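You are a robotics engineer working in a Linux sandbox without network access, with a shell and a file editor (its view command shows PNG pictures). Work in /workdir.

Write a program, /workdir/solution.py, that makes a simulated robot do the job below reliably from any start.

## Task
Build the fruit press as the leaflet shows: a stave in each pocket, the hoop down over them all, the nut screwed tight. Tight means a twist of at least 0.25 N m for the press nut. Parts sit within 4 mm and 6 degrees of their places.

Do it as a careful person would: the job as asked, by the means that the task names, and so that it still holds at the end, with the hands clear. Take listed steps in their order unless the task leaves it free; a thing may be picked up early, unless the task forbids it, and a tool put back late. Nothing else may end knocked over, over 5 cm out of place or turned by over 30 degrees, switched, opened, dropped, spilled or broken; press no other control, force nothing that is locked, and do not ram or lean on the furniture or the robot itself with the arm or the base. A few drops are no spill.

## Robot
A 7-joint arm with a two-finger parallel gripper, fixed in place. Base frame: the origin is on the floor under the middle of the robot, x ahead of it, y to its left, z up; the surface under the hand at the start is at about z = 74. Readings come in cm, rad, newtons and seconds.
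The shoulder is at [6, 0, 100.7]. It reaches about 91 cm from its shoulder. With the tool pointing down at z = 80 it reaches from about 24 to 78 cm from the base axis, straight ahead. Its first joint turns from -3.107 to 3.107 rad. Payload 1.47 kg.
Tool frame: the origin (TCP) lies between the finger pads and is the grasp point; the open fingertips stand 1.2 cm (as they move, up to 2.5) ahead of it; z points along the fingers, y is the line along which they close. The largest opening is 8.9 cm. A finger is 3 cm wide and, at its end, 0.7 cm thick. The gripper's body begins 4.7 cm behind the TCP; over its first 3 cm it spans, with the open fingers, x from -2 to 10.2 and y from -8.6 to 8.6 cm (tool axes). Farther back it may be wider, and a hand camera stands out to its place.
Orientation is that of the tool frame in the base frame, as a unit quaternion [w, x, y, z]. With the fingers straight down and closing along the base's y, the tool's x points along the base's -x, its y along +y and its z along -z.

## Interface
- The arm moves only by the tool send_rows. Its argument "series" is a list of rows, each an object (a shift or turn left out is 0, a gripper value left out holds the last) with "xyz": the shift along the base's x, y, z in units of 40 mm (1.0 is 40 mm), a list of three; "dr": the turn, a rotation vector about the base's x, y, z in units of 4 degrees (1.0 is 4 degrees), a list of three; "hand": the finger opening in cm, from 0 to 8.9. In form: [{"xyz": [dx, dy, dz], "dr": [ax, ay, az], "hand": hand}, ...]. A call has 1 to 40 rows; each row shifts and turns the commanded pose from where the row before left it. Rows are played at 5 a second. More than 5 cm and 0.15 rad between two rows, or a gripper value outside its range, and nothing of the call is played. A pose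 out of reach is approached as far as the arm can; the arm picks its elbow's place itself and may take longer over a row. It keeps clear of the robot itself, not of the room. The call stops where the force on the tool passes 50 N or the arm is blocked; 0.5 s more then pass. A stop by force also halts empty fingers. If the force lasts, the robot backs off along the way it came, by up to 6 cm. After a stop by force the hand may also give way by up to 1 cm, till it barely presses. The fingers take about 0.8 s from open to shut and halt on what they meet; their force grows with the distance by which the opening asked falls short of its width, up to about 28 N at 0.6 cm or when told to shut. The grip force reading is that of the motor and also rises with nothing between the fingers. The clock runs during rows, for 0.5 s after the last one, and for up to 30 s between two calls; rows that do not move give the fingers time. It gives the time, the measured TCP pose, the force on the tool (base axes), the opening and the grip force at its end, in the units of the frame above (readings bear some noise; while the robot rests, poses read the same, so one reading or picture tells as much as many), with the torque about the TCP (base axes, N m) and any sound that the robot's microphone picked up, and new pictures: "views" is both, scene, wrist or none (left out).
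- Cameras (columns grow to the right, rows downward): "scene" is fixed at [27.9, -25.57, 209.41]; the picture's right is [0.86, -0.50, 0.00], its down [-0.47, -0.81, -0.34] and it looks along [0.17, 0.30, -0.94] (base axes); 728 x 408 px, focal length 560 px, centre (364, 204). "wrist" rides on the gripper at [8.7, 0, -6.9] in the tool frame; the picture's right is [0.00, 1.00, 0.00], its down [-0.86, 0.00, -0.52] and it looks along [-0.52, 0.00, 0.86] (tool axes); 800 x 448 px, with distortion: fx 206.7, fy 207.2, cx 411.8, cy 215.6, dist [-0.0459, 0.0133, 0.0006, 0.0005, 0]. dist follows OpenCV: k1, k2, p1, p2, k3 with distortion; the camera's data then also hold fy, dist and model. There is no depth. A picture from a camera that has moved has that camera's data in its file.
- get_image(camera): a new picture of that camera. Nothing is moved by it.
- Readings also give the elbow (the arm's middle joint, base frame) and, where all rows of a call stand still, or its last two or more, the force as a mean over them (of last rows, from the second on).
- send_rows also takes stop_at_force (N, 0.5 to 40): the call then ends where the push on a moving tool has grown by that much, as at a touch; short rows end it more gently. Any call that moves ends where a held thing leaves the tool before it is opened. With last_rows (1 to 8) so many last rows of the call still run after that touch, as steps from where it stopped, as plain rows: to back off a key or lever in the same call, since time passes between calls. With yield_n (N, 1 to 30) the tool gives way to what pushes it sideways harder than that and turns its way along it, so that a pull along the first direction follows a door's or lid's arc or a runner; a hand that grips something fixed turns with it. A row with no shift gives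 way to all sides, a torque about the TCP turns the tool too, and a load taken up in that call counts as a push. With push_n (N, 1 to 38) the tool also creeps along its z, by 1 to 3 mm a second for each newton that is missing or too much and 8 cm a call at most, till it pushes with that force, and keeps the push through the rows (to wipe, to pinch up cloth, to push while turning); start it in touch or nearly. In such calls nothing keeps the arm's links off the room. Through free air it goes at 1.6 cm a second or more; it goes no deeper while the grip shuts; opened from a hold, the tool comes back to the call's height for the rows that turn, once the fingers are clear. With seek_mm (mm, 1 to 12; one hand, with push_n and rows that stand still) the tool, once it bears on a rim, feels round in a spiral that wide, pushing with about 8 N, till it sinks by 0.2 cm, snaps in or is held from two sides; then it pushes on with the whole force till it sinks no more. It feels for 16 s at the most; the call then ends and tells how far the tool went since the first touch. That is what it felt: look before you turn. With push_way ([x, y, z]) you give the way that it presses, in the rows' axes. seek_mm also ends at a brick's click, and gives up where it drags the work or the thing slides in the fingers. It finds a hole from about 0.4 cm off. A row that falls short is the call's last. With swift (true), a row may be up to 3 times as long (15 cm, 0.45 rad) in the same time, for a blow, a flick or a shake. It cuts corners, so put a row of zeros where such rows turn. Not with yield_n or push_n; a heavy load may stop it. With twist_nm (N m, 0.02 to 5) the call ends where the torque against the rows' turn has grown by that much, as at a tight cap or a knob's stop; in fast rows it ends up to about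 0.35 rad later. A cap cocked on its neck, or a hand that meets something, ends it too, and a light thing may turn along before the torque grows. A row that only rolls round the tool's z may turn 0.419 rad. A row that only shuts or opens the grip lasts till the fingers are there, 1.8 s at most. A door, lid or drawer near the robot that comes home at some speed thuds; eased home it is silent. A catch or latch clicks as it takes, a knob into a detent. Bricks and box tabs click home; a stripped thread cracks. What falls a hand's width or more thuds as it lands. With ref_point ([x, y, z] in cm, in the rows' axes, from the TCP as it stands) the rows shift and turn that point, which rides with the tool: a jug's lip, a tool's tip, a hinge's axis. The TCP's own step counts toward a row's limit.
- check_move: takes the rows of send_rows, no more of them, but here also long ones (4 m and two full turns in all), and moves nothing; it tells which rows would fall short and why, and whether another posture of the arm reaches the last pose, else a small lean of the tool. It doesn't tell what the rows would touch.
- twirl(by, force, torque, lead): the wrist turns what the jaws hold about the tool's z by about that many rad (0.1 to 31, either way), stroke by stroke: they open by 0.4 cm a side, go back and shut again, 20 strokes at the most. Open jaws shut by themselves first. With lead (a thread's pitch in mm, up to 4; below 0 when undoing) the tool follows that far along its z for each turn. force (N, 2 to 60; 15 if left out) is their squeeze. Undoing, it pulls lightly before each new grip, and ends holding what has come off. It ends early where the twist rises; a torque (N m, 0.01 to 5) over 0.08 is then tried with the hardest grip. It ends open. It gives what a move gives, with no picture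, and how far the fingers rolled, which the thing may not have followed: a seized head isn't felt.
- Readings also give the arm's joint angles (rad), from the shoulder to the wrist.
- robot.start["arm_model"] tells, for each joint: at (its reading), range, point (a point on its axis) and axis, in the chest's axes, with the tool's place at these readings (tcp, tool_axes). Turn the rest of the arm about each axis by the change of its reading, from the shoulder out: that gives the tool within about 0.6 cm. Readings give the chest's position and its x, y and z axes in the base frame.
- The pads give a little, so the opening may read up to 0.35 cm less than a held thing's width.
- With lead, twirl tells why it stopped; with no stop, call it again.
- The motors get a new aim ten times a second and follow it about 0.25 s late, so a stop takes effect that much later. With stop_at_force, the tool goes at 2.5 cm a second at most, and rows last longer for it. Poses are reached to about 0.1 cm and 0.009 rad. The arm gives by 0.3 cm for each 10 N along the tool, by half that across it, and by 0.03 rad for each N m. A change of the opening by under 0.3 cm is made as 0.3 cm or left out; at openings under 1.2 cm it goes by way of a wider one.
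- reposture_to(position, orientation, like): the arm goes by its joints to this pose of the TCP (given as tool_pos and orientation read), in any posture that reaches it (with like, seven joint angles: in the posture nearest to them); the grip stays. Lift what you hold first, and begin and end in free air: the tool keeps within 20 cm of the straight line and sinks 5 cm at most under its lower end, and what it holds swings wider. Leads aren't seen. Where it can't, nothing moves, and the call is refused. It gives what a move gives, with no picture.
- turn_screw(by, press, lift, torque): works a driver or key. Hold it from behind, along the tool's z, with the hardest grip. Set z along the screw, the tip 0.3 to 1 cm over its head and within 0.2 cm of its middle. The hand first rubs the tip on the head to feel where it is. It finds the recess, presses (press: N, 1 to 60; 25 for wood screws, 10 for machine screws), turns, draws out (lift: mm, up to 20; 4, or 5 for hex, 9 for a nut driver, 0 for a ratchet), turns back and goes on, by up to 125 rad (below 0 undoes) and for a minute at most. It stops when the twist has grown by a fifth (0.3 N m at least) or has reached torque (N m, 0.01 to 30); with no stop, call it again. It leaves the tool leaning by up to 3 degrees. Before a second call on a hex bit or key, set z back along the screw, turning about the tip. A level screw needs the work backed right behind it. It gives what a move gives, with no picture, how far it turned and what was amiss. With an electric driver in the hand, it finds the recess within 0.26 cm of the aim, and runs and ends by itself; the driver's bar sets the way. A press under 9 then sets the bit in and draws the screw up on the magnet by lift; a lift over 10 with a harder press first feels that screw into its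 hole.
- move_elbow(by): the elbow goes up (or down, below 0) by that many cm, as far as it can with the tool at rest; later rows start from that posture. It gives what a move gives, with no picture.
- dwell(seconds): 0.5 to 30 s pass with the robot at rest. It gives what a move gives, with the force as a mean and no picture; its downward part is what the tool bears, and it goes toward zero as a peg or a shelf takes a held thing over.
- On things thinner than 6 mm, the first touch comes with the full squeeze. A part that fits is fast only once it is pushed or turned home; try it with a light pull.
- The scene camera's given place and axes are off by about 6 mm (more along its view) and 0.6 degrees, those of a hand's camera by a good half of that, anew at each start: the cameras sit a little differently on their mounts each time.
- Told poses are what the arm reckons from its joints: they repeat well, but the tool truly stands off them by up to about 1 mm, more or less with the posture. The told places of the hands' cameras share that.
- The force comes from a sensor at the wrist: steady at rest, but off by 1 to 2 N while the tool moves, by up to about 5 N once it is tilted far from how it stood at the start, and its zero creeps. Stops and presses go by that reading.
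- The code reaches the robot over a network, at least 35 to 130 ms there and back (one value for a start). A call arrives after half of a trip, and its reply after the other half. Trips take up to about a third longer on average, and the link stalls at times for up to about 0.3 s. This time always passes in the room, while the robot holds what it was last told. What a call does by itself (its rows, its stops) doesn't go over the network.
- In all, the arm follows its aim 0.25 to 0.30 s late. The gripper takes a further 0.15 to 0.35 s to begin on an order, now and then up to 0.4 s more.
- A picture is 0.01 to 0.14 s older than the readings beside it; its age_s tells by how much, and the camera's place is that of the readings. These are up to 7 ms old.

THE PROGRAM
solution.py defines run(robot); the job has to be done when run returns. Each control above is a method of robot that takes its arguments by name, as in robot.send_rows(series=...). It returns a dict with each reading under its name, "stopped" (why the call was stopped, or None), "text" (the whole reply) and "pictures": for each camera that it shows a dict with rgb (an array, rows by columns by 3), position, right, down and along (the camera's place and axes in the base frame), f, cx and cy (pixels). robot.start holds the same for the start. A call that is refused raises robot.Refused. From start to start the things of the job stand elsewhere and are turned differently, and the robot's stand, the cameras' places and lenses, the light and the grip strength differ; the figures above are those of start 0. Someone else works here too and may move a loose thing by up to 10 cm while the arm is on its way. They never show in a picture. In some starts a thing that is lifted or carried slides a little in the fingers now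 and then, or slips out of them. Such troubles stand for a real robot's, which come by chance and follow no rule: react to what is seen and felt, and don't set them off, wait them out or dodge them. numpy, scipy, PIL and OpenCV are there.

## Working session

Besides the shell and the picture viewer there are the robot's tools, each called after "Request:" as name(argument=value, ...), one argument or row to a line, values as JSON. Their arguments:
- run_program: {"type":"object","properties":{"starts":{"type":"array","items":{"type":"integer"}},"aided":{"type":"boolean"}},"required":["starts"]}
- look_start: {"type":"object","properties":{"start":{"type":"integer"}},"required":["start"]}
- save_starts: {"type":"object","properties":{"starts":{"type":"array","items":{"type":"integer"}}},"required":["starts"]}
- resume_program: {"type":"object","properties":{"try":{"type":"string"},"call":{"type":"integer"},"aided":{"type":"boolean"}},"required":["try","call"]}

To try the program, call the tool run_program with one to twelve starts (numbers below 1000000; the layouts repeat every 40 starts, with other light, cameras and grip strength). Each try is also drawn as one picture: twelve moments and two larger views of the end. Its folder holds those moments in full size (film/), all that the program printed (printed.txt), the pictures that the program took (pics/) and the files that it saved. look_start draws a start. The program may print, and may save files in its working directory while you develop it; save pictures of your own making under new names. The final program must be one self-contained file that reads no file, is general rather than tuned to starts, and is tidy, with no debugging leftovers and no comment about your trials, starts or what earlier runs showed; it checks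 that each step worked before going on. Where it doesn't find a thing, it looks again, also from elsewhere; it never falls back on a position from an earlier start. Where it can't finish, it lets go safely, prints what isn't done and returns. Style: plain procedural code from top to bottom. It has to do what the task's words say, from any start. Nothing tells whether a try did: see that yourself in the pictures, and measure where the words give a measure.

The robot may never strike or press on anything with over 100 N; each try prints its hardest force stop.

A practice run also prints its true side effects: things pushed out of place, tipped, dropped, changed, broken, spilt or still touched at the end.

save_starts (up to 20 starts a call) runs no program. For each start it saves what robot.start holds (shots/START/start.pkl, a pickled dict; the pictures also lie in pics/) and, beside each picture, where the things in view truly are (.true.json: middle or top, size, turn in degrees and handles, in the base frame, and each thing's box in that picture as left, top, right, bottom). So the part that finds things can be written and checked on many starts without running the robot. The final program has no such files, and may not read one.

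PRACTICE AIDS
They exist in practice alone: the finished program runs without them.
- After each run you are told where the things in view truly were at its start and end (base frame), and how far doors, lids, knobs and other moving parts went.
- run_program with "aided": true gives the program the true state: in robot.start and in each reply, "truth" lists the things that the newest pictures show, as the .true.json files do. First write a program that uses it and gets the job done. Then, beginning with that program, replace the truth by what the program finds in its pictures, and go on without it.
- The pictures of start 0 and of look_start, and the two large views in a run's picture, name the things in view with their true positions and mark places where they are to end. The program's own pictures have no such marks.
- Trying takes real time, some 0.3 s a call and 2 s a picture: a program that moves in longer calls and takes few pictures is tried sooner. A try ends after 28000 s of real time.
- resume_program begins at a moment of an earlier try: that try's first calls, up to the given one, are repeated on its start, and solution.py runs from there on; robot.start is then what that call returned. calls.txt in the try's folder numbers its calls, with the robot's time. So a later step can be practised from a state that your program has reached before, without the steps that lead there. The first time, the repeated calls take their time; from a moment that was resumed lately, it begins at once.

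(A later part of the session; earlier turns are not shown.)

```bash
cd /workdir; wc -l src/*.py; cat src/a_base.py src/b_parts.py
```

```text
  153 src/a_base.py
  130 src/b_parts.py
  159 src/c_vision.py
  178 src/d_arm.py
  177 src/e_find.py
  380 src/f_handle.py
   61 src/z_run.py
 1238 total
"""Build the fruit press: strainer, plate, ten staves, hoop, spacer, washer, wing nut.

Lengths are in cm. A pose is a 4 x 4 matrix in the base frame. Every part is described
by a few rings and boxes, which serve to find its edges in the wrist camera's pictures
and to keep the hand clear of it.
"""
from functools import lru_cache
from itertools import islice
from types import SimpleNamespace as Bag

import cv2
import numpy as np
from scipy.spatial.transform import Rotation

TABLE = 74.0
BOARD = 75.0
UP = np.array([0.0, 0.0, 1.0])

arm = Bag()        # the robot, its last reading, its commanded pose and what it holds
eye = Bag()        # the wrist camera's lens and its place on the hand
things = {}        # name -> Bag(kind, pose, fitted) of all that has been found and is not in the hand


class Trouble(Exception):
    """A step did not work."""


# ---------------------------------------------------------------- geometry

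def rot(vector):
    return cv2.Rodrigues(np.array(vector, float))[0]


def turn_of(matrix):
    return Rotation.from_matrix(matrix[:3, :3]).as_rotvec()


def pose(place=(0, 0, 0), axes=np.eye(3)):
    result = np.eye(4)
    result[:3, :3], result[:3, 3] = axes, place
    return result


def spin(angle):
    return pose(axes=rot(UP * angle))


def inverse(frame):
    return pose(-frame[:3, 3] @ frame[:3, :3], frame[:3, :3].T)


def apply(frame, points):
    return points @ frame[:3, :3].T + frame[:3, 3]


def shifted(frame, shift):
    return pose(frame[:3, 3] + shift, frame[:3, :3])


def heading(angle):
    return np.array([np.cos(angle), np.sin(angle), 0.0])


def azimuth(vector):
    return np.arctan2(vector[1], vector[0])


def wrap(angle):
    return (angle + np.pi) % (2 * np.pi) - np.pi


def apart(one, other):
    return np.linalg.norm(one[:3, 3] - other[:3, 3])


def tilt_of(frame):
    return np.arccos(np.clip(frame[2, 2], -1, 1))


def ring(inner, outer, low, high):
    return Bag(round=True, inner=inner, outer=outer, low=low, high=high)


def box(x, y, z):
    return Bag(round=False, low=np.array([x[0], y[0], z[0]], float), high=np.array([x[1], y[1], z[1]], float))


def line(start, end, step=0.3):
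    """Points along a straight edge, each followed by the edge's direction."""
    start, end = np.array(start, float), np.array(end, float)
    length = np.linalg.norm(end - start)
    count = max(5, round(length / step))
    share = (np.arange(count)[:, None] + 1) / (count + 1)
    return np.c_[start + share * (end - start), np.tile((end - start) / length, (count, 1))]


def circle(radius, z, step=0.3):
    angle = np.linspace(0, 2 * np.pi, max(12, round(2 * np.pi * radius / step)), endpoint=False)
    cos, sin, zero = np.cos(angle), np.sin(angle), 0 * angle
    return np.c_[radius * cos, radius * sin, zero + z, -sin, cos, zero]


def carried(frame, edges):
    return np.c_[apply(frame, edges[:, :3]), edges[:, 3:] @ frame[:3, :3].T]


def edges_of(solids):
    edges = []
    for solid in solids:
        if solid.round:
            edges += [circle(r, z) for r in (solid.inner, solid.outer) if r for z in (solid.low, solid.high)]
            continue
        for corner in np.ndindex(2, 2, 2):
            start = np.where(corner, solid.high, solid.low)
            edges += [line(start, np.where(np.arange(3) == axis, solid.high, start))
                      for axis in range(3) if not corner[axis]]
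    return np.vstack(edges)


def skin_of(solids, step):
    """Points all over the solids' surfaces."""
    clouds = []
    for solid in solids:
        low, high = solid.low, solid.high
        if solid.round:
            low, high = (solid.inner, 0, low), (solid.outer, 2 * np.pi * solid.outer, high)
        scales = [np.linspace(a, b, int((b - a) / step) + 2) for a, b in zip(low, high)]
        grid = np.stack(np.meshgrid(*scales), -1).reshape(-1, 3)
        u, v, w = grid[((grid == low) | (grid == high)).any(1)].T
        clouds.append(np.c_[u * np.cos(v / solid.outer), u * np.sin(v / solid.outer), w] if solid.round else np.c_[u, v, w])
    return np.vstack(clouds)


def blocked(solids, points, viewer):
    """Which of the points the solids hide from the viewer (all in the solids' frame)."""
    way = viewer - points
    way[np.abs(way) < 1e-9] = 1e-9
    hit = np.zeros(len(points), bool)
    for solid in solids:
        axes = slice(2, 3) if solid.round else slice(0, 3)
        one = (solid.low + 0.02 - points[:, axes]) / way[:, axes]
        other = (solid.high - 0.02 - points[:, axes]) / way[:, axes]
        first = np.maximum(np.minimum(one, other).max(1), 0)
        last = np.minimum(np.maximum(one, other).min(1), 1)
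        crosses = first < last
        if solid.round:
            flat, flat_way = points[:, :2], way[:, :2]
            nearest = np.clip(-(flat * flat_way).sum(1) / (flat_way ** 2).sum(1), first, last)
            radius = [np.hypot(*(flat + t[:, None] * flat_way).T) for t in (nearest, first, last)]
            crosses &= (radius[0] < solid.outer - 0.02) & (np.maximum(radius[1], radius[2]) > solid.inner + 0.02)
        hit |= crosses
    return hit

# ---------------------------------------------------------------- the parts and the hand
# A part's frame stands in the middle of its underside.

def shape(solids, edges=None, **more):
    skin = skin_of(solids, 0.2)
    middle = (skin.min(0) + skin.max(0)) / 2
    return Bag(solids=solids, skin=skin, middle=middle, edges=edges_of(solids) if edges is None else edges, **more)


def rectangle(x, y, z, step):
    corners = [(x[0], y[0], z), (x[1], y[0], z), (x[1], y[1], z), (x[0], y[1], z)]
    return np.vstack([line(corners[k - 1], corners[k], step) for k in range(4)])


def pan_edges():
    """The rim, the spindle's tip, and each pocket's outer wall and dividing wedges."""
    pocket = np.vstack([line((5.87, -1.3, 5.18), (5.87, 1.3, 5.18))]
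                       + [line((4.8, side, 5.0), (5.7, side, 5.0))[::2] for side in (1.335, -1.335)])
    return np.vstack([circle(8.71, 4.56), circle(8.28, 4.62), circle(0.4, 14.58)]
                     + [carried(spin(k * np.pi / 5), pocket) for k in range(10)])


def fingertip(opening):
    """How far the fingertips stand ahead of the TCP."""
    return np.sqrt(5.5 ** 2 - (opening / 2 - 0.894) ** 2) - 3.0


def hand_solids(opening):
    """Fingers, knuckles and palm in the tool frame."""
    tip, half = fingertip(opening), opening / 2
    solids = []
    for side in (1, -1):
        for inner, outer, back, front in ((0, 0.7, 1.7, 0), (0, 1.3, 4, 1.7), (0, 2.1, 6.5, 4), (-0.3, 4.2, 9, 5.8)):
            solids.append(box((-1.5, 1.5), sorted((side * (half + inner), side * (half + outer))), (tip - back, tip - front)))
    return solids + [box((-2, 2), (-5, 5), (-9, -4.7))]


def pinch(site, width, patch, depth, turns, seating=(), least=0.4, centring=0.4):
    """The ways to pinch a part at one site, each with the tool's pose in the part's frame.

    site: a point at the top of the gripped faces, which lie across the part's y; patch: their
    half width and height; depth: how far below the site the fingertips may go; turns: the turns
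    of the part that bring like faces there. The tool may be pitched about the closing line;
    seating is the range of pitches, in degrees, with which the part can be put in its place;
    least is the shortest stretch of the faces that the pads must cover.
    """
    spots = np.stack(np.meshgrid(np.linspace(-patch[0], patch[0], 7), 0, np.linspace(0, patch[1], 25)), -1).reshape(-1, 3)
    brim = np.linspace((-4, 0, 0.1), (4, 0, 0.1), 81)
    tip, grips = fingertip(width), []
    for degrees in np.arange(-90, 91, 7.5):
        pitch = np.radians(degrees)
        for across in np.arange(-2, 2.1, 0.25):
            for spare in (0, 0.35) if seating else (0, 0.35, 0.7, 1.05):
                tool = pose((across, 0, depth - spare - 1.5 * abs(np.sin(pitch))), rot((0, pitch, 0))) @ pose((0, 0, -tip))
                x, _, z = apply(inverse(tool), spots).T
                on_pad = (abs(x) < 1.35) & (z < tip - 0.08) & (z > tip - 2.8)
                contact = np.ptp(z[on_pad]) + (patch[0] == 0) * np.ptp(x[on_pad]) if on_pad.any() else 0
                if contact < least or z.min() < -3:
                    continue
                x, _, z = apply(inverse(tool), brim).T
                beside = brim[(abs(x) < 1.5) & (z < tip), 0]
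                lopsided = abs(beside.mean()) if len(beside) and abs(degrees) < 65 else 0.5
                cost = 0.5 / contact + centring * lopsided + 0.4 * spare + pitch ** 2
                seats = bool(seating) and seating[0] <= degrees <= seating[1]
                grips += [Bag(tool=turn @ pose(site, rot((0, np.pi, 0))) @ tool, width=width, cost=cost, pitch=pitch, seats=seats)
                          for turn in turns]
    return grips


def spins(count):
    return [spin(2 * np.pi * k / count) for k in range(count)]


def upside_down(height):
    return pose((0, 0, height), rot((np.pi, 0, 0)))


def tipped(degrees, directions):
    return [pose(axes=rot(heading(2 * np.pi * k / directions) * np.radians(degrees))) for k in range(directions)]


SOCKETS = [(x, y) for y in (-6.4, 0, 6.4) for x in (-4.5, 0, 4.5)] + [(9, 0)]
SPINDLE_TOP = 14.55
QUARTER = np.pi / 2
ON_SIDE = pose(axes=rot((QUARTER, 0, 0)))
ON_FACE = pose(axes=rot((0, QUARTER, 0)))
BODY = [box((-2, 10.4), (-4.5, 4.5), (-12, -4.7)), box((-4.5, 4.5), (-5, 5), (-28, -7.7))]

# rests: the attitudes in which a thing is looked for; clear: how well its edges usually show;
# alike: the turns that leave a part's seat the same; twins: further frames in which it may be gripped.
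PAN = shape([ring(0, 8.2, 2.8, 3.4), ring(8.3, 8.6, 3.9, 4.55), ring(4.35, 4.55, 4.4, 5.05), ring(5.95, 6.15, 4.4, 5.05),
             ring(0, 0.57, 3.4, 14.4)], pan_edges(), rests=spins(40)[:4], clear=0.8)
TRAY = shape([box((-15.68, 15.68), (-11.93, 11.93), (0.9, 1))], rectangle((-15.68, 15.68), (-11.93, 11.93), 1, 1.0),
             rests=spins(120)[:60], clear=0.6)
RACK = shape([box((-7.45, 19.4), (-9.45, 9.45), (0.9, 1))] + [box((x - 1.05, x + 1.05), (y - 1.6, y + 1.6), (1, 2.5)) for x, y in SOCKETS],
             np.vstack([rectangle((-7.45, 19.4), (-9.45, 9.45), 1, 1.0)]
                       + [line((x + side, y - 1.3, 8.53), (x + side, y + 1.3, 8.53)) for x, y in SOCKETS for side in (-0.45, 0.45)]),
             rests=spins(120), clear=0.6)
STRAINER = shape([ring(0.6, 4.1, 0.05, 0.22), ring(0.6, 1.17, 0.22, 1.4)], rests=spins(1) + tipped(12, 6), clear=0.7,
                 alike=spins(24), twins=[], grips=pinch((0, 0, 1.4), 2.35, (0, 1.15), 1.0, spins(24), (-15, 60)))
PLATE = shape([ring(0.6, 4.18, 0.1, 1.37), ring(0.6, 1.48, 1.37, 4.18)], rests=spins(1) + tipped(12, 6), clear=0.8,
              alike=spins(24), twins=[], grips=pinch((0, 0, 4.18), 3.0, (0, 2.8), 2.2, spins(24), (-15, 60)))
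SPACER = shape([ring(0.8, 2.09, 0.1, 3.1)], rests=spins(1) + tipped(25, 8) + tipped(90, 24)[:12], clear=0.8,
               alike=spins(24), twins=[upside_down(3.2)],
               grips=pinch((0, 0, 3.2), 4.2, (0, 3.2), 2.3, spins(24), (-23, 60)))
WASHER = shape([ring(0.75, 1.69, 0.04, 0.78)], rests=spins(1) + tipped(20, 8) + tipped(38, 12), clear=0.8,
               alike=spins(24), twins=[upside_down(0.8)],
               grips=pinch((0, 0, 0.8), 3.35, (0, 0.8), 0.68, spins(24), (-23, 60)))
NUT = shape([ring(0.6, 1.48, 0.05, 2.36), box((1.4, 4.15), (-0.52, 0.52), (0.92, 2.3)), box((-4.15, -1.4), (-0.52, 0.52), (0.92, 2.3))],
            rests=[tip @ turn for tip in spins(1) + tipped(25, 6) for turn in spins(24)[:12]]
            + [turn @ pose(axes=rot((0, roll, 0))) @ ON_SIDE for roll in (-0.23, 0.23) for turn in spins(24)], clear=0.6,
            alike=spins(2), twins=[],
            grips=pinch((0, 0, 2.4), 3.0, (0, 2.4), 1.8, spins(2), (0, 0))
            + pinch((0, 0, 2.3), 8.3, (0.4, 1.4), 2.0, spins(4)[1::2], least=0.7)
            + pinch((0, 0, 2.3), 8.3, (1.2, 1.4), 2.3, [spin(a) for a in (1.35, 1.79, -1.35, -1.79)], least=2.2)
            + pinch((0, 0, 1.5), 2.4, (0.9, 2.4), 2.4, [turn @ pose((0, 0, 1.2)) @ ON_SIDE @ swap for turn in spins(2) for swap in spins(2)]))
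HOOP = shape([ring(6.13, 6.37, 0, 1.76), ring(4.75, 6.37, 1.6, 1.82),
              box((6.3, 8.4), (-1.1, 1.1), (0.4, 1.6)), box((-8.4, -6.3), (-1.1, 1.1), (0.4, 1.6))],
             rests=spins(24)[:12], clear=0.7, alike=spins(2), twins=[],
             grips=pinch((0, 5.45, 1.8), 1.75, (0, 1.8), 1.4,
                         [spin(np.radians(a + b)) for a in (-54, -18, 18, 54) for b in (0, 180)], (-23, 60), centring=2.5))
STAVE = shape([box((-0.45, 0.45), (-1.25, 1.25), (0.06, 7.54))],
              rests=spins(24)[:12] + [turn @ side for side in (ON_SIDE, ON_FACE) for turn in spins(36)[:18]], clear=0.6,
              alike=spins(2), twins=[spin(np.pi), upside_down(7.6), spin(np.pi) @ upside_down(7.6)],
              grips=pinch((0, 0, 7.6), 1.0, (1.3, 3), 1.9, [spin(-QUARTER)], (0, 0)) + pinch((0, 0, 7.6), 2.6, (0.5, 3), 2.6, spins(1)))
# Of a stave in the hand, the camera sees only one narrow side, with rounded corners.
HELD_STAVE = shape(STAVE.solids, np.vstack([line((-0.35, 1.3, z), (0.35, 1.3, z), 0.1) for z in (0.2, 7.6)]
                                           + [line((x, 1.3, 0.3), (x, 1.3, 5), 0.5) for x in (-0.465, 0.465)]), clear=0.7)
PARTS = {"hoop": HOOP, "plate": PLATE, "strainer": STRAINER, "nut": NUT, "spacer": SPACER, "washer": WASHER}
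```

```bash
cd /workdir; cat src/d_arm.py src/e_find.py
```

```text
# ---------------------------------------------------------------- moving

def note(reply):
    w, x, y, z = reply["orientation"]
    arm.tool = pose(reply["tool_pos"], Rotation.from_quat([x, y, z, w]).as_matrix())
    arm.opening = reply["gripper_width"]
    arm.force = np.array(reply["force"])
    arm.torque = np.array(reply["wrist_torque"])
    arm.stopped = reply["stopped"]


def bearing(point):
    return azimuth(point - arm.shoulder)


def attitude(angle, pitch=0.0):
    """Fingers down with the camera's side toward the angle, then swung toward that side by the pitch."""
    side = heading(angle)
    return np.c_[side, np.cross(-UP, side), -UP] @ rot((0, pitch, 0))


def lean_and_roll(tool):
    """The turn that tips the tool out of the vertical, and the camera's side measured from the arm's bearing."""
    axis = np.cross(-UP, tool[:3, 2])
    sine = np.linalg.norm(axis) + 1e-9
    lean = axis / sine * np.arctan2(sine, -tool[2, 2])
    return lean, wrap(azimuth(rot(-lean) @ tool[:3, 0]) - bearing(tool[:3, 3]))


def strain(tools):
    """How awkward each of these tool poses is for the arm; infinite where it cannot take it."""
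    side, fingers, out = tools[:, :3, 0], tools[:, :3, 2], tools[:, :3, 3] - arm.shoulder
    along = (out * fingers).sum(1)
    stretch = np.hypot(np.sqrt(np.maximum((out ** 2).sum(1) - along ** 2, 0)) - 7.6, along - 24.7)
    lean = np.arccos(np.clip(-fingers[:, 2], -1, 1))
    level_side = side + fingers * (side[:, 2] / (1.001 - fingers[:, 2]))[:, None]
    roll = abs(wrap(azimuth(level_side.T) - azimuth(out.T)))
    overhang = np.maximum(np.hypot(*(out - 24.7 * fingers).T[:2]) - np.maximum(np.hypot(*out.T[:2]), 48), 0)
    cost = lean ** 2 + 0.1 * roll ** 2 + 0.12 * overhang + 2 * np.maximum(-side[:, 2], 0) + 0.3 * np.maximum(stretch - 61.5, 0)
    return np.where((stretch > 21) & (stretch < 63.9) & (roll + 0.5 * lean < 2.6) & (lean < 1.25) & (overhang < 12), cost, np.inf)


def between(start, goal, step):
    """Poses along the straight way to a goal; the wrist never rolls through its stop."""
    (lean, roll), (last_lean, last_roll) = lean_and_roll(start), lean_and_roll(goal)
    place, shift = start[:3, 3], goal[:3, 3] - start[:3, 3]
    swing = last_roll - roll + wrap(bearing(goal[:3, 3]) - bearing(place))
    count = int(max(np.linalg.norm(shift) / step, np.hypot(swing, np.linalg.norm(last_lean - lean)) / 0.1)) + 1
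    return [pose(place + share * shift, rot(lean + share * (last_lean - lean)) @ attitude(bearing(place) + roll + share * swing))
            for share in np.arange(1, count + 1) / count]


def play(poses, hand=None, **options):
    """Send the tool through the poses. True where a stop that was asked for ended the move."""
    rows = [{"xyz": ((other[:3, 3] - one[:3, 3]) / 4).tolist(), "dr": (np.degrees(turn_of(other @ inverse(one))) / 4).tolist()}
            for one, other in zip([arm.aim] + poses, poses)]
    if hand is not None:
        rows[0]["hand"] = float(hand)
    for first in range(0, len(rows), 40):
        note(arm.robot.send_rows(series=rows[first:first + 40], **options))
        astray = apart(arm.tool, poses[first:first + 40][-1]) > 1.0
        if arm.stopped or astray:
            break
    if arm.stopped or astray or "push_n" in options:
        arm.aim, arm.readings = arm.tool, 0
    elif np.linalg.norm(arm.force) < 6:
        # The commanded pose is not told, so it is estimated as a running mean of the readings.
        arm.readings = min(arm.readings + 1, 4)
        arm.aim = pose(poses[-1][:3, 3] + (arm.tool - poses[-1])[:3, 3] / arm.readings,
                       rot(turn_of(arm.tool @ inverse(poses[-1])) / arm.readings) @ poses[-1][:3, :3])
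    else:
        arm.aim = poses[-1]
    if arm.held and (arm.opening < arm.held.width - 0.6 or "left the tool" in (arm.stopped or "")):
        arm.held = None
        raise Trouble("it slipped out of the fingers")
    if not options and (arm.stopped or astray):
        raise Trouble(arm.stopped or "the arm fell short")
    return bool(arm.stopped)


def go(*goals, step=2.5, hand=None):
    poses = [arm.aim]
    for goal in goals:
        poses += between(poses[-1], goal, step) + [goal]
    play(poses[1:] + poses[-1:], hand)


def feel(goal, force=5, step=0.25):
    """Go slowly toward a goal. True where something is touched on the way."""
    return play(between(arm.aim, goal, step) + [goal], stop_at_force=force)


def settle(goal, point=np.zeros(3), within=0.07):
    """Correct the pose until a point of the tool frame is where the goal wants it."""
    for _ in range(3):
        if np.linalg.norm(apply(arm.tool, point) - apply(goal, point)) < within:
            return
        go(goal)


def set_hand(opening):
    play([arm.aim], opening)


def cells(points):
    return tuple(np.clip(points[..., :2] * 4 + 440, 0, 879).astype(int).T)


def terrain(margin=0.0, without=None):
    """A map of the heights of all known things, in quarter centimetres, widened by a margin."""
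    heights = np.full((880, 880), TABLE, np.float32)
    for name, thing in things.items():
        if name != without:
            points = apply(thing.pose, thing.kind.skin)
            np.maximum.at(heights, cells(points), points[:, 2].astype(np.float32))
    size = 2 * round(4 * margin) + 1
    return cv2.dilate(heights, cv2.getStructuringElement(cv2.MORPH_ELLIPSE, (size, size)))


def dip(heights, frame, points):
    """How far the points of a frame dip below the heights."""
    points = apply(frame, points)
    return (heights[cells(points)] - points[:, 2]).max()


@lru_cache(maxsize=20)
def hand_skin(*openings):
    """Points all over the hand at these openings."""
    return np.vstack([skin_of(hand_solids(opening), 0.5) for opening in openings] + [skin_of(BODY, 1.0)])


def laden_skin(*openings):
    """Points all over the hand and over what it holds."""
    return np.vstack([hand_skin(*openings)] + ([apply(arm.held.pose, arm.held.kind.skin[::3])] if arm.held else []))


def travel(*goals, hand=None):
    """Go by way of the goals, rising over what is known to be in the way. A part is carried low."""
    poses = [arm.aim]
    for goal in goals:
        poses += between(poses[-1], goal, 2.0 if arm.held else 3.0)
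    points = laden_skin(arm.opening, hand or arm.opening)
    heights = terrain(1.5)
    heights = heights + 0.9 if arm.held else np.maximum(heights + 2.5, TABLE + 9)
    given = np.array([each[2, 3] for each in poses])
    levels = given + [dip(heights, each, points) for each in poses]
    levels = np.maximum(levels, np.maximum(np.r_[levels[1:], 0], np.r_[0, levels[:-1]]))
    kept = [0, -1] if arm.held else slice(None)
    levels[kept] = np.maximum(levels, given)[kept]
    index = np.arange(len(poses))
    levels = (levels - 2.5 * abs(index[:, None] - index)).max(1)
    raised = [shifted(each, UP * lift) for each, lift in zip(poses, levels - given)]
    rise = between(arm.aim, raised[0], 2.0) + raised[:1]
    if hand is not None:
        play(rise)
        rise = raised[:1]
    play(rise + raised + between(raised[-1], poses[-1], 2.0) + poses[-1:] * 2, hand)


def snap():
    view = make_view(arm.robot.get_image(camera="wrist")["pictures"]["wrist"]["rgb"], arm.tool, arm.opening)
    view.held = arm.held
    return view


def look(target, distance, turn=0.0, pitch=0.0):
    """Take a picture of a place. The camera's side is turned from the arm's bearing; the tool leans as far as it must."""
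    outward, heights, points = heading(bearing(target)), terrain(1.5), laden_skin(8.9)
    for lean in sorted(np.arange(-0.9, 1.2, 0.06), key=abs):
        axes = rot(np.cross(outward, UP) * lean) @ attitude(azimuth(outward) + turn, pitch)
        tool = pose(target - axes @ apply(eye.mount, UP * distance), axes)
        tool = shifted(tool, UP * max(0, dip(heights, tool, points) + 2.5))
        if strain(tool[None])[0] < np.inf:
            travel(tool, hand=8.9 if arm.opening < 8 and not arm.held else None)
            return snap()
    raise Trouble("a place is out of sight")


# ---------------------------------------------------------------- finding things

LEVEL = (0.5, 0.5, 0.01, 0.001, 0.001, 0.1)      # doubt about a thing that stands flat
LOOSE = (0.5, 0.5, 0.5, 0.3, 0.3, 0.3)           # doubt about a thing that may lie any way


def middle_of(kind, frame):
    return apply(frame, kind.middle)


def around(frame, without=None):
    """The known things that might hide something at this pose."""
    return [thing for name, thing in things.items()
            if name != without and thing.kind not in (TRAY, RACK) and apart(thing.pose, frame) < 18]


def resting(kind, axes, level):
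    """A part's pose in a given attitude with its middle over the origin and its lowest point on a level."""
    points = apply(axes, kind.skin)
    return shifted(axes, -middle_of(kind, axes) * (1, 1, 0) + UP * (level - points[:, 2].min()))


def refine(name, kind, guess, views):
    """Fit a pose to pictures. What very nearly stands on the table or a board is set exactly on it."""
    others = around(guess, name)
    if kind in (PAN, TRAY, RACK):
        return fit(kind, guess, views, LEVEL, others)
    frame, mark = fit(kind, guess, views, LOOSE, others)
    for level in (TABLE, BOARD):
        if tilt_of(frame) < 0.25 and abs(frame[2, 3] - level) < 0.5:
            flat = pose((*frame[:2, 3], level), rot(UP * azimuth(frame[:3, 0])))
            flat, flat_mark = fit(kind, flat, views, LEVEL, others, reaches=(2, 1.5, 1.5))
            if flat_mark > 0.93 * mark and abs(dip(terrain(without=name), flat, kind.skin)) < 0.3:
                return flat, flat_mark
    return frame, mark


def buried(kind, frame, heights):
    """Whether a thing at this pose would lie mostly inside other things."""
    points = apply(frame, kind.skin[::7])
    return np.mean(heights[cells(points)] > points[:, 2] + 0.3) > 0.6


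def locate(name, kind, views, place, radius):
    """The pose near a place at which the pictures best show a thing, or None."""
    if kind in (PAN, TRAY, RACK):
        rests = [shifted(rest, UP * TABLE) for rest in kind.rests]
    else:
        rests = [resting(kind, rest, level) for rest in kind.rests for level in (TABLE, BOARD)]
    heights = terrain(0.25, without=name)
    best, best_mark, tried = None, 0.55 * kind.clear, []
    for guess in scan(kind, rests, views, place, radius):
        middle = middle_of(kind, guess)
        if buried(kind, guess, heights) or sum(np.linalg.norm(middle - other) < 2.5 for other in tried) >= 4:
            continue
        tried.append(middle)
        frame, mark = refine(name, kind, guess, views)
        if mark > best_mark and not buried(kind, frame, heights):
            best, best_mark = frame, mark
        if len(tried) == 12:
            break
    return best


def glance(place, distance):
    """Two pictures of a stretch of the table."""
    return [look(place - 12 * heading(bearing(place)), distance, pitch=0.55), look(place, distance, pitch=0.3)]


def inspect(name, kind, guess):
    """Look at a thing from close by and note its exact pose. False where it is not there."""
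    things[name] = thing = Bag(kind=kind, pose=guess, fitted=False, views=[])
    middle = middle_of(kind, guess)
    if kind in (PAN, TRAY, RACK):
        thing.views = glance(middle, 31)
    else:
        pitch = np.clip((np.hypot(*(middle - arm.shoulder)[:2]) - 55) / 45, 0.1, 0.65)
        distance = 21 if kind is HOOP else 18
        thing.views = [look(middle, distance, -0.4, pitch + 0.5), look(middle, distance, 0, pitch)]
    thing.pose, mark = refine(name, kind, guess, thing.views)
    if mark < 0.6 * kind.clear:
        del things[name]
    return name in things


def find(name, kind, near, views=None, radius=16):
    """Look for a thing near a place, then all over the table."""
    things.pop(name, None)
    near = np.array([*near[:2], BOARD])
    sweep = [arm.shoulder * (1, 1, 0) + UP * BOARD + reach * heading(angle)
             for reach in (45, 70) for angle in np.arange(-1.5, 1.6, 0.5)]
    for place in [near] + sorted(sweep, key=lambda other: np.linalg.norm(other - near)):
        guess = locate(name, kind, views or glance(place, 27 if place is near else 42), place, radius)
        if guess is not None and inspect(name, kind, guess):
            return
        views, radius = None, 20
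    raise Trouble(f"the {name} is nowhere to be seen")


def face_spout(frame, views):
    """Of the ten turns that fit the pan's pockets, the one that puts the red spout at its -y."""
    spots = np.array([(x, y, 2.4) for x in (-0.3, 0, 0.3) for y in (-9.5, -9.8)])
    redness = []
    for turn in spins(10):
        colours = []
        for view in views:
            camera = view.tool @ eye.mount
            seen = ~blocked([ring(0, 8.9, 2.8, 4.7)], spots, apply(inverse(frame @ turn), camera[:3, 3]))
            colours.append(sample(view.image, project(camera, apply(frame @ turn, spots))[None])[0][seen])
        colours = np.vstack(colours + [np.ones(3)])
        redness.append(np.median(colours[:, 0] / (colours.sum(1) + 10)))
    return frame @ spins(10)[np.argmax(redness)]


def calibrate(guess):
    """Look at the pan from all sides, and fit its pose and the camera's place on the hand together."""
    things["pan"] = pan = Bag(kind=PAN, pose=guess, fitted=False)
    target = guess[:3, 3] + 4 * UP
    pan.views = [look(target, distance, turn, pitch) for distance, turn, pitch in
                 ((24, -2.2, 0), (24, -1.57, -0.4), (24, 0, 0.54), (24, 1.57, -0.4), (24, 2.0, 0), (30, 0, 0.54))]
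    eye.mount = eye.told_mount
    frame, _ = fit(PAN, guess, pan.views[-1:], (1, 1, 0.3, 0.001, 0.001, 0.2), reaches=(6, 4, 3, 2))
    frame[2, 3] = TABLE
    frame, _ = fit(PAN, frame, pan.views, (1, 1, 0.02, 0.001, 0.001, 0.1), reaches=(10, 8, 6, 4, 3, 2, 2, 1.5, 1.5),
                   mount_doubt=(0.4, 0.4, 0.4, 0.006, 0.006, 0.006))
    pan.pose = face_spout(frame, pan.views)
    return min(agreement(PAN, frame, [view]) for view in pan.views) > 0.6 * PAN.clear


def find_pan():
    for angle in (0, 0.7, -0.7, 1.4, -1.4) * 2:
        place = arm.shoulder * (1, 1, 0) + UP * TABLE + 52 * heading(angle)
        view = look(place, 42, pitch=0.75)
        guess = locate("pan", PAN, [view], place, 38)
        if guess is not None and calibrate(guess):
            return view
        eye.mount = eye.told_mount
    raise Trouble("the pan is nowhere to be seen")


def survey():
    """Find the pan, the two boards and the parts on and beside them."""
    views = [find_pan(), things["pan"].views[-1]]
    centre = things["pan"].pose[:3, 3]
    find("rack", RACK, centre, views, 45)
    rack = things["rack"]
    for number, (x, y) in enumerate(SOCKETS):
        things[f"stave {number}"] = Bag(kind=STAVE, pose=rack.pose @ pose((x, y, BOARD - TABLE)), fitted=False, views=rack.views)
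    find("tray", TRAY, centre, views, 45)
    tray = things["tray"]
    for name, kind in PARTS.items():
        guess = locate(name, kind, tray.views, tray.pose[:3, 3], 24)
        if guess is None:
            find(name, kind, tray.pose[:3, 3])
        else:
            things[name] = Bag(kind=kind, pose=guess, fitted=False, views=[])


def wake(robot):
    """Take in the start's readings and bring the arm into a plain posture, high over the table."""
    start, camera = robot.start, robot.start["pictures"]["wrist"]
    arm.robot, arm.held, arm.readings = robot, None, 1
    arm.shoulder = np.add(start["chest position"], np.dot(start["arm_model"]["point"][0], start["chest axes"]))
    note(start)
    arm.aim = arm.tool
    eye.f, eye.fy, eye.cx, eye.cy = (float(camera[key]) for key in ("f", "fy", "cx", "cy"))
    eye.dist = [float(value) for value in camera["dist"]]
    axes = Rotation.from_matrix(np.c_[camera["right"], camera["down"], camera["along"]]).as_matrix()
    eye.mount = eye.told_mount = inverse(arm.tool) @ pose(camera["position"], axes)
    play([shifted(arm.aim, UP * lift) for lift in np.linspace(0, max(0, TABLE + 36 - arm.tool[2, 3]), 6)])
    angle = float(np.clip(bearing(arm.tool[:3, 3]), -0.6, 0.6))
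    x, y, z, w = Rotation.from_matrix(attitude(angle)).as_quat().tolist()
    place = arm.shoulder * (1, 1, 0) + 38 * heading(angle) + UP * (TABLE + 36)
    note(robot.reposture_to(position=place.tolist(), orientation=[w, x, y, z], like=[angle, -0.4, 0, 2.0, 0, 1.5, 0]))
    arm.aim = arm.tool
```

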